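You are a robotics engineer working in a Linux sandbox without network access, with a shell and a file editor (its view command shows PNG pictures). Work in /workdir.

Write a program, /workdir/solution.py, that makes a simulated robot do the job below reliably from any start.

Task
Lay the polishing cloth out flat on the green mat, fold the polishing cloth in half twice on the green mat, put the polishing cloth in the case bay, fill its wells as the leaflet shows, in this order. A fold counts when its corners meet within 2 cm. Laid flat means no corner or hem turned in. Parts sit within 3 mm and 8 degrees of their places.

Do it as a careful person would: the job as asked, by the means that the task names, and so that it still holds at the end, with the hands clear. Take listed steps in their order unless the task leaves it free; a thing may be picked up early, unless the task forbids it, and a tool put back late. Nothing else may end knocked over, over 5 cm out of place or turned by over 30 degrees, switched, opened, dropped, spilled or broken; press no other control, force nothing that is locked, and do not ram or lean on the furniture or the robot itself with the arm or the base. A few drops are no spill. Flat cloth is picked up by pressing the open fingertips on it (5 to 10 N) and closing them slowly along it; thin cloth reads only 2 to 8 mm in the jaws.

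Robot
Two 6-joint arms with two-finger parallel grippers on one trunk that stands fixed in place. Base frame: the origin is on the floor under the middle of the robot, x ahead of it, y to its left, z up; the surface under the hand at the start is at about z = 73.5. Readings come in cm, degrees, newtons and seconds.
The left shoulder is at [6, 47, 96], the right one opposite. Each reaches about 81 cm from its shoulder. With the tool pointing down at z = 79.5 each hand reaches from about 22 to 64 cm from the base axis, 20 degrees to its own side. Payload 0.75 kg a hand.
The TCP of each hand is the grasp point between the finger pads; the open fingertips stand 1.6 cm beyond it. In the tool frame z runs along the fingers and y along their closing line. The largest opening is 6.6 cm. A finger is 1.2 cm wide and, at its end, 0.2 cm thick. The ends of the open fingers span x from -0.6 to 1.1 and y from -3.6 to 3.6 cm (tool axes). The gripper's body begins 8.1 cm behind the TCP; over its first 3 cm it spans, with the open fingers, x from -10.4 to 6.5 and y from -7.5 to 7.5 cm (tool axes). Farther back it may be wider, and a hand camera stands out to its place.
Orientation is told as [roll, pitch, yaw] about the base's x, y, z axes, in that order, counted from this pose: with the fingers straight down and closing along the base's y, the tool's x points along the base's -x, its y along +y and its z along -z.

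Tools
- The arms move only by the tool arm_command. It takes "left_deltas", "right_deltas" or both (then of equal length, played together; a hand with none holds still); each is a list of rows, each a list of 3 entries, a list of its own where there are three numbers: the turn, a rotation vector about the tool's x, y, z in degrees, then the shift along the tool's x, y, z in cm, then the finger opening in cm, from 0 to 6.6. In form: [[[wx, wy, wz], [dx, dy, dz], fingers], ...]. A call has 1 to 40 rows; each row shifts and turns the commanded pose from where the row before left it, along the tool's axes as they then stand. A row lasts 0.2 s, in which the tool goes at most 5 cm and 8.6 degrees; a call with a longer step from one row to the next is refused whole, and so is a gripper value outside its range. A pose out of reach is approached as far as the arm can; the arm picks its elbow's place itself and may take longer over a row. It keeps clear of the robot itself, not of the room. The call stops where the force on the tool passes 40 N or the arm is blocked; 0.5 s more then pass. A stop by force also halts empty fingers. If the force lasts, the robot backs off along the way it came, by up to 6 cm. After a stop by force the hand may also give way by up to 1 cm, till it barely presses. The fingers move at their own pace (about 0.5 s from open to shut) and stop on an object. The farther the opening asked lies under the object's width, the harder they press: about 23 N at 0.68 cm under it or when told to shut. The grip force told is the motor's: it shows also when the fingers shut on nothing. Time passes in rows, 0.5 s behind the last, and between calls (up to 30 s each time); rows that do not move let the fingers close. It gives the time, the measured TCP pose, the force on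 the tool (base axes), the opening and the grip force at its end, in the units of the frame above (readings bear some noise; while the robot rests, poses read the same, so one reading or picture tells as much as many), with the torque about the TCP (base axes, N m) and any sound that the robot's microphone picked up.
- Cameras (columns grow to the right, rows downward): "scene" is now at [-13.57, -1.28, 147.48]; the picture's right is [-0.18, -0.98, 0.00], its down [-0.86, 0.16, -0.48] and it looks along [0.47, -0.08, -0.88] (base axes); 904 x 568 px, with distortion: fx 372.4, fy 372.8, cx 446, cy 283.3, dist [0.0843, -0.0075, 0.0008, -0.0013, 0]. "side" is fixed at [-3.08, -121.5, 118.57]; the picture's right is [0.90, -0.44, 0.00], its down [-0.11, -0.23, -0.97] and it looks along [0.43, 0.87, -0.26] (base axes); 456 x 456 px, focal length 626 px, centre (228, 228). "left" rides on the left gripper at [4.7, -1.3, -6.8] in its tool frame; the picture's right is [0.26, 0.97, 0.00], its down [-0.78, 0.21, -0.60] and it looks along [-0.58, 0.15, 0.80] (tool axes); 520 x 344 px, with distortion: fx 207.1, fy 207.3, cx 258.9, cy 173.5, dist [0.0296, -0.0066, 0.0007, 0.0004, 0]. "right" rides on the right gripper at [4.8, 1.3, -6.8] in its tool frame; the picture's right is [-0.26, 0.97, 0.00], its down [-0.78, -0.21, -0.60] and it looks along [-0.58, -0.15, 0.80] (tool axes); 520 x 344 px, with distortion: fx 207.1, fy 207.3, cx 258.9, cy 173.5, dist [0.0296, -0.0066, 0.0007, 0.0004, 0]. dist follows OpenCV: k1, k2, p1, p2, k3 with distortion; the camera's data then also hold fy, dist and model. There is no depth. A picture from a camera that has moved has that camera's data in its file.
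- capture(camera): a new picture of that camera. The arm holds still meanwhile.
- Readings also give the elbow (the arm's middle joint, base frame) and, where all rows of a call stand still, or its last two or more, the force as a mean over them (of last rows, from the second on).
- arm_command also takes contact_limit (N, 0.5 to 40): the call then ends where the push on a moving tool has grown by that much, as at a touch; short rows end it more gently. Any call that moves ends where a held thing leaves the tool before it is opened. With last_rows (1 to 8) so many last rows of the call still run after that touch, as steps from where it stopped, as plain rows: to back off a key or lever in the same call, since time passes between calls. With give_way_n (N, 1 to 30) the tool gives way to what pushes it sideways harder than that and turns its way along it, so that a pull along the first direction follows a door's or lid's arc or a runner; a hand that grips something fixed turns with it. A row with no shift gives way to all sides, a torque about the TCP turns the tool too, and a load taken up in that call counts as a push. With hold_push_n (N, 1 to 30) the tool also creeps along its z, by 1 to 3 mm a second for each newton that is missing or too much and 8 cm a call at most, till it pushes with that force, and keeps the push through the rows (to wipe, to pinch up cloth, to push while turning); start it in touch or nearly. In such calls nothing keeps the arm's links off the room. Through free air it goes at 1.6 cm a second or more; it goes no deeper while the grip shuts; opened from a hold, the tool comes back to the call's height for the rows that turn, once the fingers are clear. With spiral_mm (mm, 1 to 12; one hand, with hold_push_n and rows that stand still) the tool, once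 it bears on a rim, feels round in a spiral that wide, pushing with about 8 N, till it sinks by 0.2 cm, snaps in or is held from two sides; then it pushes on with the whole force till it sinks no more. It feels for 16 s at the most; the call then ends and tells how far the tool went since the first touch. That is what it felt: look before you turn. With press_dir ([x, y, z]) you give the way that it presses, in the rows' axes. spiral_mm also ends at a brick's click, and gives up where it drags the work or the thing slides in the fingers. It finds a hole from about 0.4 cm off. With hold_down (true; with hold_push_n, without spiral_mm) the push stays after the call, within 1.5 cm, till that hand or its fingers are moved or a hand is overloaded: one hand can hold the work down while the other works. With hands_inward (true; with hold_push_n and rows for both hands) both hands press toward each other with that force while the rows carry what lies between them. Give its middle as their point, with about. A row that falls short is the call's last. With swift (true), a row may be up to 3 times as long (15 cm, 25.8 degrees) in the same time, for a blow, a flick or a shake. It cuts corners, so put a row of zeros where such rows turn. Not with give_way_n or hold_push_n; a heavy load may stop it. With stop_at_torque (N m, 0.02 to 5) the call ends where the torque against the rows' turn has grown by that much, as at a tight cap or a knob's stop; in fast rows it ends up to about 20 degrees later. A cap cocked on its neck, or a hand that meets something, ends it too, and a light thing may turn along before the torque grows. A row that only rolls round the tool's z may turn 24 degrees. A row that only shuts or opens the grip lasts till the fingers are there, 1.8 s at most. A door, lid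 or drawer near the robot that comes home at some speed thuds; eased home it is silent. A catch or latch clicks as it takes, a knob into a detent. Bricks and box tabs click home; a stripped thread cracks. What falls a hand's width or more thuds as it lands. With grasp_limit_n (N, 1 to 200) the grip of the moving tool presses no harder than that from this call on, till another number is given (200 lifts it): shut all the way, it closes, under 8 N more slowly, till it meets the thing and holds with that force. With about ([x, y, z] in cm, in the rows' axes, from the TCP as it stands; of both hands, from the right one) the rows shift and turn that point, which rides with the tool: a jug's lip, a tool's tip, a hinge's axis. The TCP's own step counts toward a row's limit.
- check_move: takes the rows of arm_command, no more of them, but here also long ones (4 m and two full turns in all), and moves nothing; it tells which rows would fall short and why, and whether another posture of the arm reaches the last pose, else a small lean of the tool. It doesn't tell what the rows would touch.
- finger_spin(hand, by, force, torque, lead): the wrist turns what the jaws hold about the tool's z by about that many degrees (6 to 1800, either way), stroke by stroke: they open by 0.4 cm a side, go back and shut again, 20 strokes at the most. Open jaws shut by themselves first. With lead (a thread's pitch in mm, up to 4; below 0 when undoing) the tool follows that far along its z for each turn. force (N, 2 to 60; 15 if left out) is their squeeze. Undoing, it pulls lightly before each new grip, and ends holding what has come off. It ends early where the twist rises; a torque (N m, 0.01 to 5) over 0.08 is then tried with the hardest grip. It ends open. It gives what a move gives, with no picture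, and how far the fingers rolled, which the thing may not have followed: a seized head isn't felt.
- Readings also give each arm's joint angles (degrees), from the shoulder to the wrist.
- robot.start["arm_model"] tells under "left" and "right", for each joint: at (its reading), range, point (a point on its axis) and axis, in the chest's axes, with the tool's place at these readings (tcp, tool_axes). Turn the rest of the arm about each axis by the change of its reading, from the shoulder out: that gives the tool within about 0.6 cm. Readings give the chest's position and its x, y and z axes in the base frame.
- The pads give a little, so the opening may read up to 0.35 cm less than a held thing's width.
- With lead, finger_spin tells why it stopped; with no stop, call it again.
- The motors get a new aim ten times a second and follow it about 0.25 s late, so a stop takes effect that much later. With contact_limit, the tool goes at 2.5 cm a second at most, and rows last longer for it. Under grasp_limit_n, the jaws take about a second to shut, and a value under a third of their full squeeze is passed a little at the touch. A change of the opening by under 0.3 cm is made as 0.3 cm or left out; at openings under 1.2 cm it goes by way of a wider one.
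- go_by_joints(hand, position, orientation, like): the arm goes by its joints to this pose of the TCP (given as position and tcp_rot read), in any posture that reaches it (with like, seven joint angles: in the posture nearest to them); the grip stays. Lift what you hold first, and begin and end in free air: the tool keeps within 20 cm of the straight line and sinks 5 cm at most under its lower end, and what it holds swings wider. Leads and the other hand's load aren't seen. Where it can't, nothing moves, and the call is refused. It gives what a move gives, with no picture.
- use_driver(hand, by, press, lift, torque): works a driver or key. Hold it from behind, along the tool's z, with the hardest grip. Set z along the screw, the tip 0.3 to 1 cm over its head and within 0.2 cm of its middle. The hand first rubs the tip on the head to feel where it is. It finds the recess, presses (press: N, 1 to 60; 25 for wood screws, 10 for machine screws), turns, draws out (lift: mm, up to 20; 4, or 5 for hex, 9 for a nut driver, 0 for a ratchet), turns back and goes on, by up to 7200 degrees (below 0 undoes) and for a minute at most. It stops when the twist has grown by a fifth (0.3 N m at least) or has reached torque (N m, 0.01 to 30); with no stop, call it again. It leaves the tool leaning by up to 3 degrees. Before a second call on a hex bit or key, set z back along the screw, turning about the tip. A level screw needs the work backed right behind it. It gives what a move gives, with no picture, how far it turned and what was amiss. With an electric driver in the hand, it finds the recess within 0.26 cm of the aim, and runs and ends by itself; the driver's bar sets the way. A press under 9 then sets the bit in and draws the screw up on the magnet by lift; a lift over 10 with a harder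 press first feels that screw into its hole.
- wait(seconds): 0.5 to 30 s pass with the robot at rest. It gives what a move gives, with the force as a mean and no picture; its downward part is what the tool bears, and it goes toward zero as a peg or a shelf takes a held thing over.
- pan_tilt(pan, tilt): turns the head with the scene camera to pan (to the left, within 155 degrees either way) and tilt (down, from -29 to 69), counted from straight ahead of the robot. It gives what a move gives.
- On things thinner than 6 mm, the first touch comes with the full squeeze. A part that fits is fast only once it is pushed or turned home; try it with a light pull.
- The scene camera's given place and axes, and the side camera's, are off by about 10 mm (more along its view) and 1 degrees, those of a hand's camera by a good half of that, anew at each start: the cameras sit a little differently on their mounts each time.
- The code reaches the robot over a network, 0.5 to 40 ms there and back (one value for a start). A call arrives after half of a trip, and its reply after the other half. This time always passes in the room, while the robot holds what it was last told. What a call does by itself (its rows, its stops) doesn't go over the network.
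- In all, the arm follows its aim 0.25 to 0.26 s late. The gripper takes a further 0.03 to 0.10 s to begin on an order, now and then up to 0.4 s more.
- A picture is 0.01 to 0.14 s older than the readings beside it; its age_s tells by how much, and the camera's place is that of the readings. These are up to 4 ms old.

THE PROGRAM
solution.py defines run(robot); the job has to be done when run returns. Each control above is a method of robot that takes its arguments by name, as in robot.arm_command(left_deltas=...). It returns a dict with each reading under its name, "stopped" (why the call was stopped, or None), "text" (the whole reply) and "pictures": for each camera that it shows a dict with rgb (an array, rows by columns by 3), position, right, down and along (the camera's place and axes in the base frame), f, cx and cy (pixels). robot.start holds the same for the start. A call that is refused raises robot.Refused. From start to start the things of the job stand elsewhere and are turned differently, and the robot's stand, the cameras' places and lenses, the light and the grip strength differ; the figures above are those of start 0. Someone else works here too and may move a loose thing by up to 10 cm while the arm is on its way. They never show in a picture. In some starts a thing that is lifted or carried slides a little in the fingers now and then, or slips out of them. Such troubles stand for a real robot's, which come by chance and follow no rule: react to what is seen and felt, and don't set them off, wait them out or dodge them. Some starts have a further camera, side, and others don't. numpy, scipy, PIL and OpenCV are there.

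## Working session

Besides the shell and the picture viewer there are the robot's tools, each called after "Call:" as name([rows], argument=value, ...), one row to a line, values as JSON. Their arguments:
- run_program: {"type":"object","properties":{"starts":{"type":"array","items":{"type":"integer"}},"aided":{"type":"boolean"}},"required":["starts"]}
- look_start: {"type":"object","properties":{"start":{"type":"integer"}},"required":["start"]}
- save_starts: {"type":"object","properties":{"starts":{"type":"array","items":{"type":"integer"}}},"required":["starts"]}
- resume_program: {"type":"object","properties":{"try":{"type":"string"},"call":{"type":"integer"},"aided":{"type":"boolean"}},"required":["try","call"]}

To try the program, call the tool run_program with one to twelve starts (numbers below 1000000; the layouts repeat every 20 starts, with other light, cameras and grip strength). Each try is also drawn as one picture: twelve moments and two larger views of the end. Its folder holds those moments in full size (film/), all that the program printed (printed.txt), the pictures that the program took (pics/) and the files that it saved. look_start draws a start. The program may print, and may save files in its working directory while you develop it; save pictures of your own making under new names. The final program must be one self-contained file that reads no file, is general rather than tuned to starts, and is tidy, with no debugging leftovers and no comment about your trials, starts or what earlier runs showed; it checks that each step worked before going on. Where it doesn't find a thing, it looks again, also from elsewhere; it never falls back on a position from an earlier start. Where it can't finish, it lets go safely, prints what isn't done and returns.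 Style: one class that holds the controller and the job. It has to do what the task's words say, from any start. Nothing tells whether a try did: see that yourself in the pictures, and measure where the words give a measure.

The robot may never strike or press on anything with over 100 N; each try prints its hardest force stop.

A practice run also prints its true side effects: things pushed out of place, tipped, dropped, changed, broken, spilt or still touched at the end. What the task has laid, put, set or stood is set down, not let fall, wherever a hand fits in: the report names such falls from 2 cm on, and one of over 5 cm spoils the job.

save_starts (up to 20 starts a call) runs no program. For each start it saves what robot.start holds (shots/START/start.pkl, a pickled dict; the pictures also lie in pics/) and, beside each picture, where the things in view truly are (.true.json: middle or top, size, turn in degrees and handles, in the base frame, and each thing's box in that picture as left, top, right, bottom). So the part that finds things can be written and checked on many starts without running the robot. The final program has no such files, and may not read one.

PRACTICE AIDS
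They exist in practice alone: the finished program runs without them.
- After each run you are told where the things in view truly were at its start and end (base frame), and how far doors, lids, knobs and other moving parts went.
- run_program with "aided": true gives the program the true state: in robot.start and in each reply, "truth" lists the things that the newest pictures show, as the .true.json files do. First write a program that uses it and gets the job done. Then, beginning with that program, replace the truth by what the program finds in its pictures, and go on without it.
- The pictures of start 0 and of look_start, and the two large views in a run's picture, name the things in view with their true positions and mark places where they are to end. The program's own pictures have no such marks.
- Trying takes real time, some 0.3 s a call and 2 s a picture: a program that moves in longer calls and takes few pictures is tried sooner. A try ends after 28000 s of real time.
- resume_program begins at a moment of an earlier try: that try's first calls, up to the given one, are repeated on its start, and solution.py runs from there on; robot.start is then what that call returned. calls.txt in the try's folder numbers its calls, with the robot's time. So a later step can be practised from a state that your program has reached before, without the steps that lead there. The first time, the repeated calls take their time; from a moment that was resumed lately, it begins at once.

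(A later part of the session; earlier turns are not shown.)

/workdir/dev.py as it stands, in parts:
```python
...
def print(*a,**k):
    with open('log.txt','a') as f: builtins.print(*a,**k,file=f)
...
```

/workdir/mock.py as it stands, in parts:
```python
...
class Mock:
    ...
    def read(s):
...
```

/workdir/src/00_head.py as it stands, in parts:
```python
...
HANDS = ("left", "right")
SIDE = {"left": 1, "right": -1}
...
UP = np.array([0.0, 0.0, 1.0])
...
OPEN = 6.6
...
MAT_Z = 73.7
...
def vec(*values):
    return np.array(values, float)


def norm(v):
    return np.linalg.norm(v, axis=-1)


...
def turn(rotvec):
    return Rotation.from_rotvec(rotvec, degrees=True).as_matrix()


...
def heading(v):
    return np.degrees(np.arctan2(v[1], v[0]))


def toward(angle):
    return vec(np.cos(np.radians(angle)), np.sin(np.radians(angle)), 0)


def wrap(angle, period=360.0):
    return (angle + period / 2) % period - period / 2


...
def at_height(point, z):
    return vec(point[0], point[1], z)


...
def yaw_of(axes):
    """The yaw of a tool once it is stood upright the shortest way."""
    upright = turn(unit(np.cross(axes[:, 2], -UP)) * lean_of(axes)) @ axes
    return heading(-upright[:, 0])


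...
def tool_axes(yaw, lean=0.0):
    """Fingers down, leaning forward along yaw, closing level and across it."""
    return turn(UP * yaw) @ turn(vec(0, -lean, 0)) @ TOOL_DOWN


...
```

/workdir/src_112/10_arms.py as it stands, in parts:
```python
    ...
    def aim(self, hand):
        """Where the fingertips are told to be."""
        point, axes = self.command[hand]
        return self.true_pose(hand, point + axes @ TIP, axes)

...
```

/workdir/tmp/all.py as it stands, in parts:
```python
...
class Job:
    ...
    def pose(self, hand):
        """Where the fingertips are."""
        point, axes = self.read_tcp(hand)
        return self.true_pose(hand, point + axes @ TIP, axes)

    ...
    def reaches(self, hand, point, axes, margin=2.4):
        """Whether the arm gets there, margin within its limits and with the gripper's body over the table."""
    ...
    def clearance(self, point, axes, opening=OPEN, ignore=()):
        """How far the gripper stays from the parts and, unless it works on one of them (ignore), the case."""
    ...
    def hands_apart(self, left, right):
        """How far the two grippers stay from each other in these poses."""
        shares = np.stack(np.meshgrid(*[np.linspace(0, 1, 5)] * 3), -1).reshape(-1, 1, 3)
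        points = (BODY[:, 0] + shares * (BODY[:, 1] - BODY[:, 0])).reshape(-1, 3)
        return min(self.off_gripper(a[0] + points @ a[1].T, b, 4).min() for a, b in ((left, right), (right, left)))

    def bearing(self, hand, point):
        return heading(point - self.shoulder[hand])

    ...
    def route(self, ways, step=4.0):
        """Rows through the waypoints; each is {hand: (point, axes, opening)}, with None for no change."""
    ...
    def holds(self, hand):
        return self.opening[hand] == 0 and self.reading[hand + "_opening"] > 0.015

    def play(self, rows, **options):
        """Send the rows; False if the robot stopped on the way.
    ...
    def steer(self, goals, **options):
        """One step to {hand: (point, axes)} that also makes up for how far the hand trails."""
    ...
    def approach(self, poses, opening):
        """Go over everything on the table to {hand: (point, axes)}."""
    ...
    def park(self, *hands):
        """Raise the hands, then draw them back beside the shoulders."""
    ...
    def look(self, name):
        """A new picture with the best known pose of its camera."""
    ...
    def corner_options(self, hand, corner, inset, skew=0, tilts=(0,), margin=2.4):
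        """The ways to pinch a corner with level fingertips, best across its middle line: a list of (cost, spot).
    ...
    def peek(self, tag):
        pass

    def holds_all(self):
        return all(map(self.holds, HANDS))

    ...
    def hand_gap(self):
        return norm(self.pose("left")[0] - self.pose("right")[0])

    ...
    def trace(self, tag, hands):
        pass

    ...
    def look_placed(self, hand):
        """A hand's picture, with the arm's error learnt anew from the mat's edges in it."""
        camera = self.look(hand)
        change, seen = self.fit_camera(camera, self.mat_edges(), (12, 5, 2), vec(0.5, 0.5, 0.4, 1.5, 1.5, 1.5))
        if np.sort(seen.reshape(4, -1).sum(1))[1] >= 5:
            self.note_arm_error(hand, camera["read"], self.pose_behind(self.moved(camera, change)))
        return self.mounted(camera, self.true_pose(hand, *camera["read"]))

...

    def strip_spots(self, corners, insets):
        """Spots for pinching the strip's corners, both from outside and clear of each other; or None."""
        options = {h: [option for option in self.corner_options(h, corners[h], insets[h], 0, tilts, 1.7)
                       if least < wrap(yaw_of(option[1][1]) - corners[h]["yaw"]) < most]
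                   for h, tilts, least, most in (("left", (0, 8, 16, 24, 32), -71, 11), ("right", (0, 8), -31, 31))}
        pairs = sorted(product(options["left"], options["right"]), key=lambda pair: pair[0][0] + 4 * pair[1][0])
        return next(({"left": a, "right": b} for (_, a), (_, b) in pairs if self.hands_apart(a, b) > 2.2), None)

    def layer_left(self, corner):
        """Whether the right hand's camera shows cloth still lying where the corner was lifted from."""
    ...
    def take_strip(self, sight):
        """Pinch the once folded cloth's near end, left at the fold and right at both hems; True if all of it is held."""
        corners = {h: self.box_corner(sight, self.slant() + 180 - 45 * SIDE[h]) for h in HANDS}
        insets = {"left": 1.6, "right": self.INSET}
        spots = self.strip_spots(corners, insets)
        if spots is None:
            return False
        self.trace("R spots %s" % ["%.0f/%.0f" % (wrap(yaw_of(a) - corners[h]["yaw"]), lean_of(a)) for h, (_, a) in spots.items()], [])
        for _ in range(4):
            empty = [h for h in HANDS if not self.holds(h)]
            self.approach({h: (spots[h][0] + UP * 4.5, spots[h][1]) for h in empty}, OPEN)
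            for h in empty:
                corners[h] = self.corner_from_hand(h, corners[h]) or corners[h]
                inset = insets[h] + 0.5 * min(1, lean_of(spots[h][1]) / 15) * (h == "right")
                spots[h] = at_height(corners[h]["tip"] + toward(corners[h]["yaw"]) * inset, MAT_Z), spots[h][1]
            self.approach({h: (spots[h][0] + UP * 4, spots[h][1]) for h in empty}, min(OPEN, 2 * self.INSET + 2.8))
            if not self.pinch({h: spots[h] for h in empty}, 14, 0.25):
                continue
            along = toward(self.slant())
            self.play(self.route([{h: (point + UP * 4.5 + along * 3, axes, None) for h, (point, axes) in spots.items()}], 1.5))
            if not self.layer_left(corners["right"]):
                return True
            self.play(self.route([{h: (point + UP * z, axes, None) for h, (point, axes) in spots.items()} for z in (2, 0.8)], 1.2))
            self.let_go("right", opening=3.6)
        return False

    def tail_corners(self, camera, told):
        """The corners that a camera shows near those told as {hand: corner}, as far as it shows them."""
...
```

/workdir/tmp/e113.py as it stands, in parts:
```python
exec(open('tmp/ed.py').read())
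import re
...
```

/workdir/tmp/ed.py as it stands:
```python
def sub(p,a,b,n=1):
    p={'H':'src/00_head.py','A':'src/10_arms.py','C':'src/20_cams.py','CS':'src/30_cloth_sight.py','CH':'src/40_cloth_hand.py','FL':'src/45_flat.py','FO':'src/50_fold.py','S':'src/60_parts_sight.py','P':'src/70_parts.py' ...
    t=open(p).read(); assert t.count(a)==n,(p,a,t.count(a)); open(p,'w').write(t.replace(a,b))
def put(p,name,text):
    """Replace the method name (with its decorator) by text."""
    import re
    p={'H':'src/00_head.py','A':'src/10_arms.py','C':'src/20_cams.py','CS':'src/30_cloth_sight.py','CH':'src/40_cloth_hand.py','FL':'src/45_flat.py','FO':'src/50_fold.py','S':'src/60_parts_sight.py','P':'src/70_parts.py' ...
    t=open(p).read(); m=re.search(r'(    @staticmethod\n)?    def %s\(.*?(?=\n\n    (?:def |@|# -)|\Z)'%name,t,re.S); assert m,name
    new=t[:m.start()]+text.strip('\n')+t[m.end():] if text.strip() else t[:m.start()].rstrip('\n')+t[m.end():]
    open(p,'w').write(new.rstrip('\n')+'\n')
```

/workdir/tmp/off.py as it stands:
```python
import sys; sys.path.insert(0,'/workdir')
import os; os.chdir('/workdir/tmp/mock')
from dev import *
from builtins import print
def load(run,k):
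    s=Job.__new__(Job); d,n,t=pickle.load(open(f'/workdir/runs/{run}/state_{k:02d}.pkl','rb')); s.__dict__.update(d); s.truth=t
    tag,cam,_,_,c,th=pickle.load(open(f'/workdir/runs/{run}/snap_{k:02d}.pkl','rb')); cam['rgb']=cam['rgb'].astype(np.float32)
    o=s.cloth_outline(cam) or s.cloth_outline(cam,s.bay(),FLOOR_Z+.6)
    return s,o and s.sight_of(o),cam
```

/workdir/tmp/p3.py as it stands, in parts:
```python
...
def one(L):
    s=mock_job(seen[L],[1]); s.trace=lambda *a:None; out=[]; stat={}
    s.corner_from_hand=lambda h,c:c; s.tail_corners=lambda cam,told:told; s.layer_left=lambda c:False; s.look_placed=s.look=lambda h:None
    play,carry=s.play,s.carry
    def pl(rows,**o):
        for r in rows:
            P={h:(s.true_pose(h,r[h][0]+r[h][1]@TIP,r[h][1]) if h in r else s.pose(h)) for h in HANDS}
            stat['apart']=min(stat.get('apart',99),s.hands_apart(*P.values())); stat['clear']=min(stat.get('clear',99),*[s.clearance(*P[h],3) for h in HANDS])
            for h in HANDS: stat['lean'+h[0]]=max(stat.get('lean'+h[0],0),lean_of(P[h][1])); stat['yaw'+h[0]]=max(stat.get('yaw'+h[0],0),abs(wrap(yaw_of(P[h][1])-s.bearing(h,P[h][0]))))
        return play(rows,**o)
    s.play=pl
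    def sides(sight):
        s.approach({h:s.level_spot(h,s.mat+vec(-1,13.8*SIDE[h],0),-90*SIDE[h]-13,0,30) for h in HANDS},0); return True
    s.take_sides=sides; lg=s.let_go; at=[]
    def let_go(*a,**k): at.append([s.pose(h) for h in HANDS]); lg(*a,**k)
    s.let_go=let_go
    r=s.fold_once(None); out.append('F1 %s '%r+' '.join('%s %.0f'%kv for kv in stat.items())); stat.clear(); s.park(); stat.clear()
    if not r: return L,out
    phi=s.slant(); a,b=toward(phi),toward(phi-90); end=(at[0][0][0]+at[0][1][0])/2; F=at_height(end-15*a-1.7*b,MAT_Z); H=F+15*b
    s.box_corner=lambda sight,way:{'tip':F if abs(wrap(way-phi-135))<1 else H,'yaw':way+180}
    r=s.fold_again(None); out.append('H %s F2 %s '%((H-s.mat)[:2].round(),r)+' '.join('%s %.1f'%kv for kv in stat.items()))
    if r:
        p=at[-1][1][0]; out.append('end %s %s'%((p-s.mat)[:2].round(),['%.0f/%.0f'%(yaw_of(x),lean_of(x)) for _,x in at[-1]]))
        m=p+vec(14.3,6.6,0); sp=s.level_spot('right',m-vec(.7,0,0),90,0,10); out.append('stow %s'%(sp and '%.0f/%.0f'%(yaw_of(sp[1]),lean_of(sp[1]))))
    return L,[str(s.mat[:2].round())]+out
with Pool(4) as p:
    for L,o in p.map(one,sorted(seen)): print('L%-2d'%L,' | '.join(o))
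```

```bash
cd /workdir && python3 - <<'EOF'
exec(open('tmp/ed.py').read())
put('FO','strip_spots','''
    def strip_spots(self, corners, insets):
        """Spots for pinching the strip's corners, both from outside and clear of each other; or None."""
        options = {h: [option for option in self.corner_options(h, corners[h], insets[h], skew, tilts, 1.7)
                       if abs(wrap(yaw_of(option[1][1]) - corners[h]["yaw"] - skew)) < most]
                   for h, tilts, skew, most in (("left", (0, 8, 16, 24, 32), -30, 41), ("right", (0, 8), 0, 31))}
        pairs = sorted(product(options["left"], options["right"]), key=lambda pair: pair[0][0] + 4 * pair[1][0])
        return next(({"left": a, "right": b} for (_, a), (_, b) in pairs if self.hands_apart(a, b) > 2.2), None)
''')
put('FO','fold_again','''
    def end_poses(self, grip, point, way):
        """Both hands holding the strip's end across the heading way, the right one at point; None if out of reach.

        The left hand leans toward the right one, so that their bodies pass each other.
        """
        span, right = grip
        poses = {"left": (point + toward(way + 90) * span, tool_axes(way - 98, 34)), "right": (point, turn(UP * way) @ right)}
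        margin = np.clip(point[2] - MAT_Z - 2, 2.4, 4)
        for h, (point, axes) in poses.items():
            tilted = (turn(toward(self.bearing(h, point) - 90) * lean) @ axes for lean in sorted(range(-24, 61, 2), key=abs))
            poses[h] = point, next((axes for axes in tilted if self.reaches(h, point, axes, margin)), None)
        return None if any(axes is None for _, axes in poses.values()) else poses

    def carry_end(self, grip, places, step=2.5):
        """Take the strip's end through places, each (the right hand's point, way); False if that fails."""
        here = self.aim("right")[0]
        places = [np.r_[here, heading(self.aim("left")[0] - here) - 90]] + [np.r_[point, way] for point, way in places]
        marks = [mark for a, b in zip(places, places[1:])
                 for mark in np.linspace(a, b, int(norm((b - a) * vec(1, 1, 1, 0.3)) / step) + 2)[1:]]
        poses = [self.end_poses(grip, mark[:3], mark[3]) for mark in marks]
        return (None not in poses and self.play(self.route([{h: pose[h] + (None,) for h in HANDS} for pose in poses], 4.95))
                and self.holds_all())

    def fold_again(self, sight):
        """Hang the once folded cloth up by one end, lay its tail toward the robot and the held end back onto that.

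        So it is the free tail that turns over, and the pinched corners come to lie as they were taken.
        """
        if not self.take_strip(sight):
            return False
        (left, _), (right, axes) = map(self.aim, HANDS)
        taken = heading(left - right) - 90
        grip = self.hand_gap(), turn(-UP * taken) @ axes

        def path(start, way, *places):
            return [(at_height(start + toward(way) * ahead, MAT_Z + height), way) for ahead, height in places]

        def room(start):
            poses = [self.end_poses(grip, *place) for place in path(start, 0, (0, 1), (10, 6), *laying)]
            return -1 if None in poses else min(2.5, *(self.clearance(*pose["right"], 3) for pose in poses))

        laying = (-4, self.HANG), (8, 23), (22, 11.5), (20.5, 6.5)
        start = max((vec(max(self.mat[0] - 16.5, 29), max(self.mat[1] - 16, -9) + shift, MAT_Z) for shift in range(9)), key=room)
        self.trace("R start %s" % (start - self.mat)[:2].round(1), [])
        self.play(self.route([{h: (self.aim(h)[0] + UP * 7, self.aim(h)[1], None) for h in HANDS}], 2.5))
        self.carry_end(grip, path(right, taken, (0, 16)))
        for _ in range(3):
            if not (self.carry_end(grip, path(start, 0, laying[0])) and self.grip({h: [0] * 4 for h in HANDS})):
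                return False
            self.peek("hung")
            if not self.carry_end(grip, path(start, 0, *laying[1:])):
                return False
            corners = self.tail_corners(self.look("scene"), {h: {"tip": start + vec(-1, 7 + 7.6 * SIDE[h], 0),
                                                                 "yaw": -45 * SIDE[h]} for h in HANDS})
            self.peek("tail")
            if len(corners) == 2 and abs(norm(corners["left"]["tip"] - corners["right"]["tip"]) - 15.1) < 1.2:
                break
        if "right" not in corners:
            return False
        way = heading(corners["left"]["tip"] - corners["right"]["tip"]) - 90 if "left" in corners else corners["right"]["yaw"] - 45
        inset = toward(way + 45) * self.INSET + toward(way) * self.SHORT
        if not self.carry_end(grip, path(corners["right"]["tip"] + inset, way, (13, 7.5), (6, 5.5), (2.2, 4.2)), 2):
            return False
        self.grip({h: [0] for h in HANDS})
        corners.update(self.tail_corners(self.look_placed("right"), {"right": corners["right"]}))
        self.peek("over")
        for place in path(corners["right"]["tip"] + inset, way, (1, 2.6), (0.2, 1.5), (0, 1), (0, 0.7)):
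            poses = self.end_poses(grip, *place)
            if poses is None:
                return False
            self.steer(poses)
        self.trace("laid off %s" % [(self.pose(h)[0] - poses[h][0]).round(2) for h in HANDS], HANDS)
        self.peek("laid")
        self.let_go(*HANDS, opening=3)
        self.peek("free")
        self.fold_heading = way
        return True
''')
EOF
python3 tmp/p3.py | cut -d'|' -f1,3-; python3 -c "
import pickle; m=pickle.load(open('/workdir/shots/0/start.pkl','rb'))['arm_model']['left']; print(m['range'],m['at'])"
```

```text
L0  [53.  7.] | H [ -5. -16.] F2 True apart 0.0 clear 2.2 leanl 41.0 yawl 64.3 leanr 26.0 yawr 62.5 | end [-17. -13.] ['-97/30', '48/0'] | stow 90/18
L1  [53. 18.] | H [ -6. -15.] F2 True apart 0.3 clear 0.9 leanl 34.8 yawl 68.5 leanr 46.0 yawr 46.6 | end [-17. -13.] ['-97/32', '44/20'] | stow None
L2  [45. 12.] | H [ -3. -15.] F2 True apart 0.0 clear 2.5 leanl 34.0 yawl 59.1 leanr 20.0 yawr 48.9 | end [-16. -16.] ['-96/27', '47/0'] | stow 90/14
L3  [45.  6.] | H [ -3. -16.] F2 True apart 0.0 clear 2.4 leanl 36.5 yawl 58.6 leanr 12.0 yawr 58.5 | end [-16. -14.] ['-97/31', '45/8'] | stow 90/2
L4  [51.  3.] | H [ -5. -16.] F2 True apart 0.0 clear 3.0 leanl 50.5 yawl 64.2 leanr 20.0 yawr 66.5 | end [-17. -12.] ['-98/34', '46/0'] | stow 90/10
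L5  [55. 17.] | H [ -6. -15.] F2 True apart 0.0 clear 0.6 leanl 44.1 yawl 71.0 leanr 47.9 yawr 39.3 | end [-17. -16.] ['-98/33', '34/26'] | stow None
L6  [46.  8.] | H [ -4. -16.] F2 True apart 0.0 clear 2.1 leanl 34.0 yawl 65.2 leanr 14.0 yawr 55.9 | end [-17. -13.] ['-97/28', '47/0'] | stow 90/6
L7  [49. -5.] | H [ -4. -16.] F2 True apart 0.0 clear 3.4 leanl 41.6 yawl 59.9 leanr 24.0 yawr 76.3 | end [-17.  -4.] ['-98/32', '48/0'] | stow 90/12
L8  [48.  3.] | H [ -4. -16.] F2 True apart 0.0 clear 2.3 leanl 39.0 yawl 61.6 leanr 10.0 yawr 64.6 | end [-17. -11.] ['-97/30', '45/8'] | stow 90/0
L9  [43.  6.] | H [ -1. -16.] F2 True apart 0.0 clear 0.9 leanl 34.0 yawl 58.7 leanr 28.0 yawr 57.9 | end [-14.  -9.] ['-96/28', '45/8'] | stow 90/24
L10 [45. 10.] | H [ -3. -16.] F2 True apart 0.0 clear 0.5 leanl 34.0 yawl 62.5 leanr 24.0 yawr 52.9 | end [-16. -14.] ['-97/30', '47/0'] | stow 90/20
L11 [50. 15.] | H [ -6. -15.] F2 True apart 0.0 clear 1.8 leanl 43.6 yawl 66.5 leanr 26.0 yawr 47.1 | end [-17. -16.] ['-98/34', '45/8'] | stow 90/22
L12 [51. 11.] | H [ -5. -16.] F2 True apart 0.0 clear 1.3 leanl 39.8 yawl 63.0 leanr 30.0 yawr 54.6 | end [-17. -15.] ['-97/31', '46/2'] | stow 90/30
L13 [52. 12.] | H [ -6. -15.] F2 True apart 0.0 clear 1.5 leanl 38.3 yawl 64.1 leanr 32.0 yawr 53.6 | end [-17. -15.] ['-97/30', '46/10'] | stow 90/30
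L14 [46. 17.] | H [ -5. -15.] F2 True apart 0.0 clear 2.1 leanl 34.0 yawl 64.7 leanr 36.0 yawr 42.3 | end [-17. -12.] ['-96/29', '45/8'] | stow 90/42
L15 [53. 11.] | H [ -5. -16.] F2 True apart 0.0 clear 2.7 leanl 34.9 yawl 65.7 leanr 42.0 yawr 55.7 | end [-17. -10.] ['-97/32', '45/12'] | stow 80/42
L16 [51.  7.] | H [ -5. -16.] F2 True apart 0.0 clear 1.0 leanl 43.0 yawl 64.3 leanr 18.0 yawr 60.9 | end [-17. -16.] ['-97/31', '48/0'] | stow 90/8
L17 [47.  6.] | H [ -4. -16.] F2 True apart 0.0 clear 2.5 leanl 34.0 yawl 68.7 leanr 16.0 yawr 59.4 | end [-17. -12.] ['-96/27', '47/0'] | stow 90/8
L18 [51.  2.] | H [ -4. -16.] F2 True apart 0.0 clear 3.4 leanl 44.4 yawl 61.9 leanr 20.0 yawr 68.6 | end [-17. -11.] ['-97/31', '46/0'] | stow 90/14
L19 [48.  1.] | H [ -4. -16.] F2 True apart 0.0 clear 2.8 leanl 43.2 yawl 59.6 leanr 24.0 yawr 68.7 | end [-17.  -9.] ['-98/32', '46/8'] | stow 90/16
[[-175.0, 175.0], [-104.0, 70.0], [0.0, 0.0], [2.0, 178.0], [-175.0, 175.0], [-105.0, 126.0], [-175.0, 175.0]] [54.19, 27.61, 0.01, 60.19, 0.02, 93.52, 53.98]
```

```bash
cd /workdir && cat > tmp/p4.py <<'EOF'
exec(open('/workdir/tmp/off.py').read())
s=Job.__new__(Job)
for ry,rl in ((45,0),(45,12),(25,0),(65,0)):
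  print('R',ry,rl)
  for lean in (20,28,34,42):
    print(' lean',lean,*['%d:%.1f'%(y,s.hands_apart((vec(0,13.2,0),tool_axes(y,lean)),(vec(0,0,0),tool_axes(ry,rl)))) for y in range(-180,21,15)])
print('L lean toward -90 with any yaw; R 45/0')
for lean in (10,20,28,34):
    print(' lean',lean,*['%d:%.1f'%(y,s.hands_apart((vec(0,13.2,0),turn(toward(-180)*lean)@tool_axes(y)),(vec(0,0,0),tool_axes(45,0)))) for y in range(-180,21,15)])
print('both lean outward 15')
for ry in (45,15):
  for lean in (10,20,28,34):
    print(' lean',lean,*['%d:%.1f'%(y,s.hands_apart((vec(0,13.2,0),turn(toward(-180)*lean)@tool_axes(y)),(vec(0,0,0),turn(toward(0)*15)@tool_axes(ry,0)))) for y in range(-180,21,15)])
EOF
python3 tmp/p4.py
```

```text
R 45 0
 lean 20 -180:0.0 -165:0.0 -150:0.0 -135:0.0 -120:0.2 -105:0.0 -90:0.0 -75:0.0 -60:0.0 -45:0.0 -30:0.0 -15:0.0 0:0.0 15:0.0
 lean 28 -180:0.0 -165:0.0 -150:0.0 -135:0.0 -120:1.3 -105:1.7 -90:1.5 -75:1.3 -60:1.3 -45:1.9 -30:0.0 -15:0.0 0:0.0 15:0.0
 lean 34 -180:0.0 -165:0.0 -150:0.0 -135:0.8 -120:2.3 -105:2.9 -90:2.6 -75:2.5 -60:2.6 -45:2.7 -30:0.7 -15:0.0 0:0.0 15:0.0
 lean 42 -180:0.0 -165:0.0 -150:0.5 -135:2.0 -120:3.4 -105:3.9 -90:4.0 -75:4.3 -60:4.5 -45:3.5 -30:1.7 -15:0.0 0:0.0 15:0.0
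R 45 12
 lean 20 -180:0.9 -165:0.5 -150:0.9 -135:1.5 -120:1.6 -105:1.3 -90:0.2 -75:0.0 -60:0.1 -45:0.0 -30:0.1 -15:0.0 0:0.0 15:0.0
 lean 28 -180:0.6 -165:0.9 -150:1.3 -135:2.8 -120:3.1 -105:2.2 -90:1.5 -75:1.5 -60:2.0 -45:1.9 -30:0.2 -15:0.0 0:0.0 15:0.0
 lean 34 -180:0.9 -165:1.3 -150:2.1 -135:3.6 -120:3.5 -105:2.9 -90:2.6 -75:3.0 -60:3.4 -45:2.7 -30:0.7 -15:0.0 0:0.0 15:0.0
 lean 42 -180:0.9 -165:2.1 -150:3.5 -135:4.3 -120:4.1 -105:4.1 -90:4.5 -75:5.0 -60:5.4 -45:3.7 -30:1.7 -15:0.0 0:0.0 15:0.0
R 25 0
 lean 20 -180:0.0 -165:0.0 -150:1.6 -135:1.7 -120:1.5 -105:0.6 -90:0.5 -75:0.7 -60:0.4 -45:1.0 -30:0.0 -15:0.0 0:0.0 15:0.0
 lean 28 -180:0.0 -165:1.0 -150:2.1 -135:2.6 -120:2.6 -105:2.0 -90:2.3 -75:2.6 -60:2.3 -45:2.0 -30:0.2 -15:0.0 0:0.0 15:0.0
 lean 34 -180:0.0 -165:1.4 -150:2.2 -135:3.2 -120:3.4 -105:3.2 -90:3.7 -75:4.0 -60:3.7 -45:2.7 -30:0.9 -15:0.0 0:0.0 15:0.0
 lean 42 -180:0.7 -165:1.3 -150:2.4 -135:3.7 -120:4.7 -105:5.1 -90:5.5 -75:5.4 -60:5.0 -45:3.7 -30:1.7 -15:0.0 0:0.0 15:0.0
R 65 0
 lean 20 -180:0.0 -165:0.0 -150:0.0 -135:0.0 -120:0.0 -105:0.0 -90:0.0 -75:0.0 -60:0.0 -45:0.0 -30:0.0 -15:0.0 0:0.0 15:0.0
 lean 28 -180:0.0 -165:0.0 -150:0.0 -135:0.0 -120:0.7 -105:0.0 -90:0.0 -75:0.0 -60:0.0 -45:0.0 -30:0.0 -15:0.0 0:0.0 15:0.0
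 lean 34 -180:0.0 -165:0.0 -150:0.0 -135:0.8 -120:0.7 -105:0.0 -90:0.0 -75:0.0 -60:0.0 -45:0.0 -30:0.0 -15:0.0 0:0.0 15:0.0
 lean 42 -180:0.0 -165:0.0 -150:0.4 -135:0.8 -120:0.7 -105:0.4 -90:0.8 -75:1.3 -60:1.7 -45:1.8 -30:1.4 -15:0.6 0:0.0 15:0.0
L lean toward -90 with any yaw; R 45/0
 lean 10 -180:0.0 -165:0.1 -150:0.1 -135:0.5 -120:0.0 -105:0.0 -90:0.0 -75:0.0 -60:0.0 -45:0.0 -30:0.0 -15:0.0 0:0.0 15:0.0
 lean 20 -180:0.8 -165:1.2 -150:1.4 -135:1.5 -120:0.9 -105:0.1 -90:0.0 -75:0.0 -60:0.0 -45:0.0 -30:1.1 -15:1.2 0:0.8 15:0.8
 lean 28 -180:2.0 -165:1.9 -150:2.3 -135:2.2 -120:1.6 -105:1.7 -90:1.5 -75:0.3 -60:0.4 -45:0.0 -30:2.2 -15:2.4 0:2.0 15:1.7
 lean 34 -180:3.0 -165:2.5 -150:2.9 -135:2.8 -120:2.3 -105:3.1 -90:2.6 -75:1.3 -60:1.5 -45:1.4 -30:3.1 -15:3.3 0:2.6 15:2.4
both lean outward 15
 lean 10 -180:1.3 -165:1.6 -150:2.9 -135:2.5 -120:0.0 -105:0.0 -90:0.0 -75:0.0 -60:0.0 -45:0.0 -30:1.6 -15:1.8 0:1.3 15:2.2
 lean 20 -180:2.7 -165:2.7 -150:4.1 -135:3.9 -120:2.0 -105:2.1 -90:1.9 -75:1.1 -60:1.3 -45:1.2 -30:2.8 -15:3.1 0:2.7 15:3.3
 lean 28 -180:4.1 -165:3.9 -150:5.1 -135:4.7 -120:4.0 -105:4.1 -90:3.8 -75:2.9 -60:3.1 -45:3.1 -30:4.1 -15:4.4 0:4.1 15:4.4
 lean 34 -180:5.1 -165:4.9 -150:5.9 -135:5.3 -120:5.5 -105:5.5 -90:4.9 -75:4.3 -60:4.4 -45:4.5 -30:5.1 -15:5.4 0:5.1 15:5.4
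 lean 10 -180:0.9 -165:1.0 -150:0.5 -135:1.6 -120:0.3 -105:0.0 -90:0.0 -75:0.0 -60:1.1 -45:1.7 -30:0.8 -15:0.3 0:0.9 15:1.0
 lean 20 -180:2.3 -165:2.3 -150:1.8 -135:2.6 -120:2.7 -105:1.7 -90:1.5 -75:1.5 -60:2.5 -45:3.1 -30:2.2 -15:1.8 0:2.3 15:2.3
 lean 28 -180:3.6 -165:3.6 -150:3.2 -135:3.8 -120:4.6 -105:3.7 -90:3.5 -75:3.4 -60:4.0 -45:4.5 -30:3.6 -15:3.2 0:3.6 15:3.6
 lean 34 -180:4.7 -165:4.7 -150:4.3 -135:4.8 -120:6.1 -105:5.1 -90:5.0 -75:4.9 -60:5.4 -45:5.5 -30:4.6 -15:4.3 0:4.7 15:4.7
```

```bash
cd /workdir && python3 - <<'EOF'
t=open('tmp/p3.py').read()
t=t.replace("        for r in rows:\n","        ap=[]; plays.append(ap)\n        for r in rows:\n").replace("            for h in HANDS: stat['lean'","            ap.append(s.hands_apart(*P.values()))\n            for h in HANDS: stat['lean'").replace("stat={}","stat={}; plays=[]").replace("s.park(); stat.clear()","s.park(); stat.clear(); plays.clear()")
t=t.replace("    return L,[str(s.mat","    out.append('; '.join('%d: %.1f@%d/%d'%(i,min(a),np.argmin(a),len(a)) for i,a in enumerate(plays) if a and min(a)<1.5))\n    return L,[str(s.mat")
t=t.replace("Pool(4)","Pool(2)").replace("sorted(seen)","[int(a) for a in sys.argv[1:]] or sorted(seen)")
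open('tmp/p3.py','w').write(t)
EOF
python3 tmp/p3.py 0 1 2 5 7 11| cut -d'|' -f1,4-
```

```text
L0  [53.  7.] | end [-17. -13.] ['-97/30', '48/0'] | stow 90/18 | 0: 0.0@15/19; 16: 0.0@6/7; 17: 0.3@0/12; 22: 1.5@1/2; 24: 1.1@0/1; 25: 1.1@0/1; 26: 1.1@0/4; 27: 1.1@4/5
L1  [53. 18.] | end [-17. -13.] ['-97/32', '44/20'] | stow None | 0: 0.3@15/19
L2  [45. 12.] | end [-16. -16.] ['-96/27', '47/0'] | stow 90/14 | 0: 0.0@15/19; 17: 0.0@4/7; 18: 0.3@0/12; 21: 1.1@10/11; 22: 1.1@0/1; 23: 0.6@1/2; 24: 0.2@0/1; 25: 0.2@0/1; 26: 0.2@0/1; 27: 0.2@0/4; 28: 0.2@2/5
L5  [55. 17.] | end [-17. -16.] ['-98/33', '34/26'] | stow None | 0: 0.0@14/19
L7  [49. -5.] | end [-17.  -4.] ['-98/32', '48/0'] | stow 90/12 | 0: 0.0@14/19
L11 [50. 15.] | end [-17. -16.] ['-98/34', '45/8'] | stow 90/22 | 0: 0.0@14/18; 17: 0.3@4/6; 18: 0.5@0/12
```

```bash
cd /workdir && python3 - <<'EOF'
exec(open('tmp/ed.py').read())
sub('FO','tool_axes(way - 98, 34)','tool_axes(way - 110, 35)')
sub('FO','(0, 8, 16, 24, 32), -30, 41)','(0, 8, 16, 24, 32), -40, 41)')
sub('FO','''        self.play(self.route([{h: (self.aim(h)[0] + UP * 7, self.aim(h)[1], None) for h in HANDS}], 2.5))
        self.carry_end(grip, path(right, taken, (0, 16)))
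''','''        self.play(self.route([{h: (self.aim(h)[0] + UP * 16, self.aim(h)[1], None) for h in HANDS}], 2.5))
''')
sub('FO','''        for _ in range(4):
            empty = [h for h in HANDS if not self.holds(h)]
            self.approach({h: (spots[h][0] + UP * 4.5, spots[h][1]) for h in empty}, OPEN)
''','''        self.approach({h: (point + vec(0, 8 * (h == "left"), 9), axes) for h, (point, axes) in spots.items()}, OPEN)
        for _ in range(4):
            empty = [h for h in HANDS if not self.holds(h)]
            self.play(self.route([{h: (spots[h][0] + UP * 4.5, spots[h][1], OPEN) for h in empty}] * 2, 2.5))
''')
sub('FO','''            self.approach({h: (spots[h][0] + UP * 4, spots[h][1]) for h in empty}, min(OPEN, 2 * self.INSET + 2.8))
''','''            self.play(self.route([{h: (spots[h][0] + UP * 4, spots[h][1], min(OPEN, 2 * insets[h] + 2.8)) for h in empty}] * 2))
''')
EOF
python3 tmp/p3.py | cut -d'|' -f1,3-
```

```text
L0  [53.  7.] | H [ -5. -16.] F2 True apart 0.0 clear 2.2 leanl 44.6 yawl 79.2 leanr 26.0 yawr 62.5 | end [-17. -13.] ['-110/35', '48/0'] | stow 90/18 | 17: 0.0@1/12
L1  [53. 18.] | H [ -6. -15.] F2 True apart 2.1 clear 0.9 leanl 37.9 yawl 83.0 leanr 46.0 yawr 44.6 | end [-17. -13.] ['-110/35', '44/20'] | stow None | 
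L2  [45. 12.] | H [ -3. -15.] F2 True apart 0.2 clear 2.5 leanl 35.0 yawl 70.2 leanr 20.0 yawr 48.9 | end [-16. -16.] ['-109/32', '47/0'] | stow 90/14 | 18: 0.2@2/13
L3  [45.  6.] | H [ -3. -16.] F2 True apart 1.3 clear 2.6 leanl 41.1 yawl 69.8 leanr 12.0 yawr 58.7 | end [-16. -14.] ['-110/35', '46/0'] | stow 90/2 | 1: 1.3@1/5
L4  [51.  3.] | H [ -5. -16.] F2 True apart 1.9 clear 3.0 leanl 53.9 yawl 79.7 leanr 20.0 yawr 66.5 | end [-17. -12.] ['-110/35', '46/0'] | stow 90/10 | 
L5  [55. 17.] | H [ -6. -15.] F2 True apart 3.1 clear 0.6 leanl 46.9 yawl 86.1 leanr 47.9 yawr 37.3 | end [-17. -16.] ['-110/35', '34/26'] | stow None | 
L6  [46.  8.] | H [ -4. -16.] F2 True apart 1.5 clear 2.1 leanl 37.5 yawl 70.8 leanr 14.0 yawr 55.9 | end [-17. -13.] ['-109/33', '47/0'] | stow 90/6 | 1: 1.5@1/5
L7  [49. -5.] | H [ -4. -16.] F2 True apart 2.4 clear 3.4 leanl 45.7 yawl 74.9 leanr 24.0 yawr 76.3 | end [-17.  -4.] ['-110/35', '48/0'] | stow 90/12 | 
L8  [48.  3.] | H [ -4. -16.] F2 True apart 1.1 clear 3.0 leanl 42.0 yawl 72.2 leanr 10.0 yawr 64.8 | end [-17. -11.] ['-110/35', '46/0'] | stow 90/0 | 1: 1.1@1/5
L9  [43.  6.] | H [ -1. -16.] F2 True apart 0.5 clear 1.1 leanl 37.4 yawl 71.9 leanr 26.0 yawr 58.2 | end [-14. -10.] ['-110/34', '46/0'] | stow 90/22 | 1: 1.3@1/5; 3: 1.4@1/2; 4: 1.4@0/1; 5: 1.4@0/1; 6: 1.4@0/1; 7: 1.4@0/1; 8: 1.4@0/1; 9: 1.4@0/1; 10: 1.4@0/1; 11: 1.4@0/1; 12: 1.4@0/2; 17: 0.5@1/13
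L10 [45. 10.] | H [ -3. -16.] F2 True apart 0.0 clear 0.5 leanl 36.6 yawl 70.8 leanr 24.0 yawr 52.9 | end [-16. -14.] ['-110/35', '47/0'] | stow 90/20 | 17: 0.0@2/14
L11 [50. 15.] | H [ -6. -15.] F2 True apart 0.0 clear 2.8 leanl 46.8 yawl 81.7 leanr 26.0 yawr 46.9 | end [-17. -16.] ['-110/35', '46/0'] | stow 90/22 | 18: 0.0@2/13
L12 [51. 11.] | H [ -5. -16.] F2 True apart 0.0 clear 1.3 leanl 43.5 yawl 77.8 leanr 30.0 yawr 54.6 | end [-17. -15.] ['-110/35', '46/2'] | stow 90/30 | 17: 0.0@1/13
L13 [52. 12.] | H [ -6. -15.] F2 True apart 0.0 clear 1.9 leanl 42.1 yawl 78.3 leanr 30.0 yawr 53.8 | end [-17. -16.] ['-110/35', '47/2'] | stow 90/26 | 17: 0.0@3/13
L14 [46. 17.] | H [ -5. -15.] F2 True apart 1.7 clear 1.4 leanl 35.0 yawl 76.5 leanr 36.0 yawr 41.4 | end [-17. -12.] ['-110/35', '44/16'] | stow 90/42 | 
L15 [53. 11.] | H [ -5. -16.] F2 True apart 0.1 clear 2.4 leanl 39.5 yawl 79.5 leanr 38.0 yawr 55.5 | end [-17. -12.] ['-110/35', '46/4'] | stow 80/34 | 17: 0.1@1/13
L16 [51.  7.] | H [ -5. -16.] F2 True apart 0.8 clear 1.0 leanl 46.8 yawl 76.3 leanr 18.0 yawr 60.9 | end [-17. -16.] ['-110/35', '48/0'] | stow 90/8 | 17: 0.8@1/12
L17 [47.  6.] | H [ -4. -16.] F2 True apart 1.4 clear 2.5 leanl 35.0 yawl 69.3 leanr 16.0 yawr 59.4 | end [-17. -12.] ['-109/32', '47/0'] | stow 90/8 | 1: 1.4@1/5
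L18 [51.  2.] | H [ -4. -16.] F2 True apart 1.7 clear 3.4 leanl 48.1 yawl 77.0 leanr 20.0 yawr 68.6 | end [-17. -11.] ['-110/35', '46/0'] | stow 90/14 | 
L19 [48.  1.] | H [ -4. -16.] F2 True apart 2.0 clear 2.8 leanl 47.2 yawl 74.6 leanr 24.0 yawr 68.7 | end [-17.  -9.] ['-110/35', '46/8'] | stow 90/16 | 
```

```bash
cd /workdir && python3 - <<'EOF'
exec(open('tmp/ed.py').read())
put('FO','end_poses','''
    def tilted(self, hand, point, axes):
        """The pose with these axes, leaning as little away from the shoulder or toward it as the reach needs; or None."""
        margin = np.clip(point[2] - MAT_Z - 2, 2.4, 4)
        options = (turn(toward(self.bearing(hand, point) - 90) * lean) @ axes for lean in sorted(range(-24, 61, 2), key=abs))
        return next(((point, axes) for axes in options if self.reaches(hand, point, axes, margin)), None)

    def end_poses(self, grip, point, way):
        """Both hands holding the strip's end across the heading way, the right one at point; None if out of reach.

        The left hand leans toward the right one, so that their bodies pass each other.
        """
        span, axes = grip
        right = self.tilted("right", point, turn(UP * way) @ axes)
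        for yaw, lean in ((-110, 35), (-115, 40), (-120, 45), (-125, 50)):
            left = self.tilted("left", point + toward(way + 90) * span, tool_axes(way + yaw, lean))
            if left and right and self.hands_apart(left, right) > 1.5:
                return {"left": left, "right": right}
        return None
''')
sub('FO','''        self.play(self.route([{h: (self.aim(h)[0] + UP * 16, self.aim(h)[1], None) for h in HANDS}], 2.5))
''','''        self.play(self.route([{h: (self.aim(h)[0] + UP * 7, self.aim(h)[1], None) for h in HANDS}], 2.5))
        self.carry_end(grip, path(right, taken * 0.6, (-2, 19)))
''')
EOF
python3 tmp/p3.py | cut -d'|' -f1,3-
```

```text
L0  [53.  7.] | H [ -5. -16.] F2 False apart 1.6 clear 4.1 leanl 32.0 yawl 11.4 leanr 6.0 yawr 62.5 | 
L1  [53. 18.] | H [ -6. -15.] F2 True apart 1.7 clear 0.9 leanl 37.9 yawl 83.0 leanr 46.0 yawr 44.6 | end [-17. -13.] ['-110/35', '44/20'] | stow None | 
L2  [45. 12.] | H [ -3. -15.] F2 False apart 1.7 clear 4.0 leanl 32.0 yawl 10.0 leanr 10.0 yawr 48.9 | 
L3  [45.  6.] | H [ -3. -16.] F2 True apart 1.3 clear 2.6 leanl 41.1 yawl 69.8 leanr 12.0 yawr 58.7 | end [-16. -14.] ['-110/35', '46/0'] | stow 90/2 | 1: 1.3@1/5
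L4  [51.  3.] | H [ -5. -16.] F2 True apart 2.2 clear 3.0 leanl 53.9 yawl 79.7 leanr 20.0 yawr 66.5 | end [-17. -12.] ['-110/35', '46/0'] | stow 90/10 | 
L5  [55. 17.] | H [ -6. -15.] F2 True apart 3.1 clear 0.6 leanl 46.9 yawl 86.1 leanr 47.9 yawr 37.3 | end [-17. -16.] ['-110/35', '34/26'] | stow None | 
L6  [46.  8.] | H [ -4. -16.] F2 True apart 1.5 clear 2.1 leanl 37.5 yawl 70.8 leanr 14.0 yawr 55.9 | end [-17. -13.] ['-114/38', '47/0'] | stow 90/6 | 1: 1.5@1/5
L7  [49. -5.] | H [ -4. -16.] F2 True apart 2.4 clear 3.4 leanl 45.7 yawl 74.9 leanr 24.0 yawr 76.3 | end [-17.  -4.] ['-110/35', '48/0'] | stow 90/12 | 
L8  [48.  3.] | H [ -4. -16.] F2 True apart 1.1 clear 3.0 leanl 42.0 yawl 72.2 leanr 10.0 yawr 64.8 | end [-17. -11.] ['-110/35', '46/0'] | stow 90/0 | 1: 1.1@1/5
L9  [43.  6.] | H [ -1. -16.] F2 True apart 1.3 clear 1.1 leanl 37.4 yawl 71.9 leanr 26.0 yawr 58.2 | end [-14. -10.] ['-110/34', '46/0'] | stow 90/22 | 1: 1.3@1/5; 3: 1.4@1/2; 4: 1.4@0/1; 5: 1.4@0/1; 6: 1.4@0/1; 7: 1.4@0/1; 8: 1.4@0/1; 9: 1.4@0/1; 10: 1.4@0/1; 11: 1.4@0/1; 12: 1.4@0/2
L10 [45. 10.] | H [ -3. -16.] F2 False apart 1.6 clear 0.5 leanl 32.0 yawl 12.5 leanr 10.0 yawr 52.9 | 
L11 [50. 15.] | H [ -6. -15.] F2 False apart 1.8 clear 2.8 leanl 32.0 yawl 10.0 leanr 12.0 yawr 46.9 | 
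L12 [51. 11.] | H [ -5. -16.] F2 False apart 1.7 clear 1.3 leanl 32.0 yawl 10.0 leanr 14.0 yawr 54.6 | 
L13 [52. 12.] | H [ -6. -15.] F2 False apart 1.9 clear 1.9 leanl 32.0 yawl 10.0 leanr 14.0 yawr 53.8 | 
L14 [46. 17.] | H [ -5. -15.] F2 True apart 1.6 clear 1.4 leanl 37.7 yawl 76.5 leanr 36.0 yawr 41.4 | end [-17. -12.] ['-110/35', '44/16'] | stow 90/42 | 
L15 [53. 11.] | H [ -5. -16.] F2 False apart 1.9 clear 3.1 leanl 32.0 yawl 10.0 leanr 16.0 yawr 55.5 | 
L16 [51.  7.] | H [ -5. -16.] F2 True apart 1.6 clear 1.0 leanl 46.8 yawl 76.3 leanr 18.0 yawr 60.9 | end [-17. -16.] ['-110/35', '48/0'] | stow 90/8 | 
L17 [47.  6.] | H [ -4. -16.] F2 True apart 1.4 clear 2.5 leanl 35.0 yawl 69.3 leanr 16.0 yawr 59.4 | end [-17. -12.] ['-109/32', '47/0'] | stow 90/8 | 1: 1.4@1/5
L18 [51.  2.] | H [ -4. -16.] F2 True apart 1.7 clear 3.4 leanl 48.1 yawl 77.0 leanr 20.0 yawr 68.6 | end [-17. -11.] ['-110/35', '46/0'] | stow 90/14 | 
L19 [48.  1.] | H [ -4. -16.] F2 True apart 2.0 clear 2.8 leanl 47.2 yawl 74.6 leanr 24.0 yawr 68.7 | end [-17.  -9.] ['-110/35', '46/8'] | stow 90/16 | 
```

```bash
cd /workdir && python3 - <<'EOF'
exec(open('tmp/ed.py').read())
sub('FO','((-110, 35), (-115, 40), (-120, 45), (-125, 50))','((-110, 35), (-112, 40), (-100, 40), (-90, 42), (-80, 45), (-70, 50))')
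EOF
python3 tmp/p3.py | cut -d'|' -f1,3-
```

```text
L0  [53.  7.] | H [ -5. -16.] F2 True apart 1.5 clear 2.2 leanl 44.6 yawl 79.2 leanr 26.0 yawr 62.5 | end [-17. -13.] ['-110/35', '48/0'] | stow 90/18 | 
L1  [53. 18.] | H [ -6. -15.] F2 True apart 1.7 clear 0.9 leanl 37.9 yawl 83.0 leanr 46.0 yawr 44.6 | end [-17. -13.] ['-110/35', '44/20'] | stow None | 
L2  [45. 12.] | H [ -3. -15.] F2 True apart 1.4 clear 2.5 leanl 40.4 yawl 70.2 leanr 20.0 yawr 48.9 | end [-16. -16.] ['-109/32', '47/0'] | stow 90/14 | 18: 1.4@9/13
L3  [45.  6.] | H [ -3. -16.] F2 True apart 1.3 clear 2.6 leanl 41.1 yawl 69.8 leanr 12.0 yawr 58.7 | end [-16. -14.] ['-110/35', '46/0'] | stow 90/2 | 1: 1.3@1/5
L4  [51.  3.] | H [ -5. -16.] F2 True apart 2.2 clear 3.0 leanl 53.9 yawl 79.7 leanr 20.0 yawr 66.5 | end [-17. -12.] ['-110/35', '46/0'] | stow 90/10 | 
L5  [55. 17.] | H [ -6. -15.] F2 True apart 3.1 clear 0.6 leanl 46.9 yawl 86.1 leanr 47.9 yawr 37.3 | end [-17. -16.] ['-110/35', '34/26'] | stow None | 
L6  [46.  8.] | H [ -4. -16.] F2 True apart 1.5 clear 2.1 leanl 37.5 yawl 70.8 leanr 14.0 yawr 55.9 | end [-17. -13.] ['-110/37', '47/0'] | stow 90/6 | 1: 1.5@1/5
L7  [49. -5.] | H [ -4. -16.] F2 True apart 2.4 clear 3.4 leanl 45.7 yawl 74.9 leanr 24.0 yawr 76.3 | end [-17.  -4.] ['-110/35', '48/0'] | stow 90/12 | 
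L8  [48.  3.] | H [ -4. -16.] F2 True apart 1.1 clear 3.0 leanl 42.0 yawl 72.2 leanr 10.0 yawr 64.8 | end [-17. -11.] ['-110/35', '46/0'] | stow 90/0 | 1: 1.1@1/5
L9  [43.  6.] | H [ -1. -16.] F2 True apart 1.3 clear 1.1 leanl 37.4 yawl 71.9 leanr 26.0 yawr 58.2 | end [-14. -10.] ['-110/34', '46/0'] | stow 90/22 | 1: 1.3@1/5; 3: 1.4@1/2; 4: 1.4@0/1; 5: 1.4@0/1; 6: 1.4@0/1; 7: 1.4@0/1; 8: 1.4@0/1; 9: 1.4@0/1; 10: 1.4@0/1; 11: 1.4@0/1; 12: 1.4@0/2
L10 [45. 10.] | H [ -3. -16.] F2 True apart 1.5 clear 0.5 leanl 42.3 yawl 70.8 leanr 24.0 yawr 52.9 | end [-16. -14.] ['-110/35', '47/0'] | stow 90/20 | 
L11 [50. 15.] | H [ -6. -15.] F2 True apart 1.5 clear 2.8 leanl 46.8 yawl 81.7 leanr 26.0 yawr 46.9 | end [-17. -16.] ['-110/35', '46/0'] | stow 90/22 | 18: 1.5@2/21
L12 [51. 11.] | H [ -5. -16.] F2 True apart 1.4 clear 1.3 leanl 43.5 yawl 77.8 leanr 30.0 yawr 54.6 | end [-17. -15.] ['-110/35', '46/2'] | stow 90/30 | 17: 1.4@2/10
L13 [52. 12.] | H [ -6. -15.] F2 True apart 1.2 clear 1.9 leanl 42.1 yawl 78.3 leanr 30.0 yawr 53.8 | end [-17. -16.] ['-110/35', '47/2'] | stow 90/26 | 17: 1.2@9/21
L14 [46. 17.] | H [ -5. -15.] F2 True apart 1.6 clear 1.4 leanl 35.0 yawl 76.5 leanr 36.0 yawr 41.4 | end [-17. -12.] ['-110/35', '44/16'] | stow 90/42 | 
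L15 [53. 11.] | H [ -5. -16.] F2 True apart 1.6 clear 2.4 leanl 41.8 yawl 79.5 leanr 38.0 yawr 55.5 | end [-17. -12.] ['-110/35', '46/4'] | stow 80/34 | 
L16 [51.  7.] | H [ -5. -16.] F2 True apart 1.6 clear 1.0 leanl 46.8 yawl 76.3 leanr 18.0 yawr 60.9 | end [-17. -16.] ['-110/35', '48/0'] | stow 90/8 | 
L17 [47.  6.] | H [ -4. -16.] F2 True apart 1.4 clear 2.5 leanl 35.0 yawl 69.3 leanr 16.0 yawr 59.4 | end [-17. -12.] ['-109/32', '47/0'] | stow 90/8 | 1: 1.4@1/5
L18 [51.  2.] | H [ -4. -16.] F2 True apart 1.7 clear 3.4 leanl 48.1 yawl 77.0 leanr 20.0 yawr 68.6 | end [-17. -11.] ['-110/35', '46/0'] | stow 90/14 | 
L19 [48.  1.] | H [ -4. -16.] F2 True apart 2.0 clear 2.8 leanl 47.2 yawl 74.6 leanr 24.0 yawr 68.7 | end [-17.  -9.] ['-110/35', '46/8'] | stow 90/16 | 
```

```bash
cd /workdir && START=744 python3 mock.py 111_start704 3,4,4,4,4,4; grep -a "^R\|STOP" tmp/mock/log.txt | cut -c1-200 | head -30
```

```text
68 calls; 38 lines
no traceback
R flat@3 a870 lnrf [29.7 29.6 29.1 29.4] diag [41.3 42. ] z [0.1 0.1 0.2 0.4] top 0.6 over -0.1 #0
R fold_once True 0.20/0.20 a443 [15.  30.3]  @29 #1
R var 2.0 32 gaps 0.4 0.2
R p 0.20 0.20
R both True 0.20
R fold_again False 0.20/0.20 a443 [15.  30.3]  @55 #2
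```

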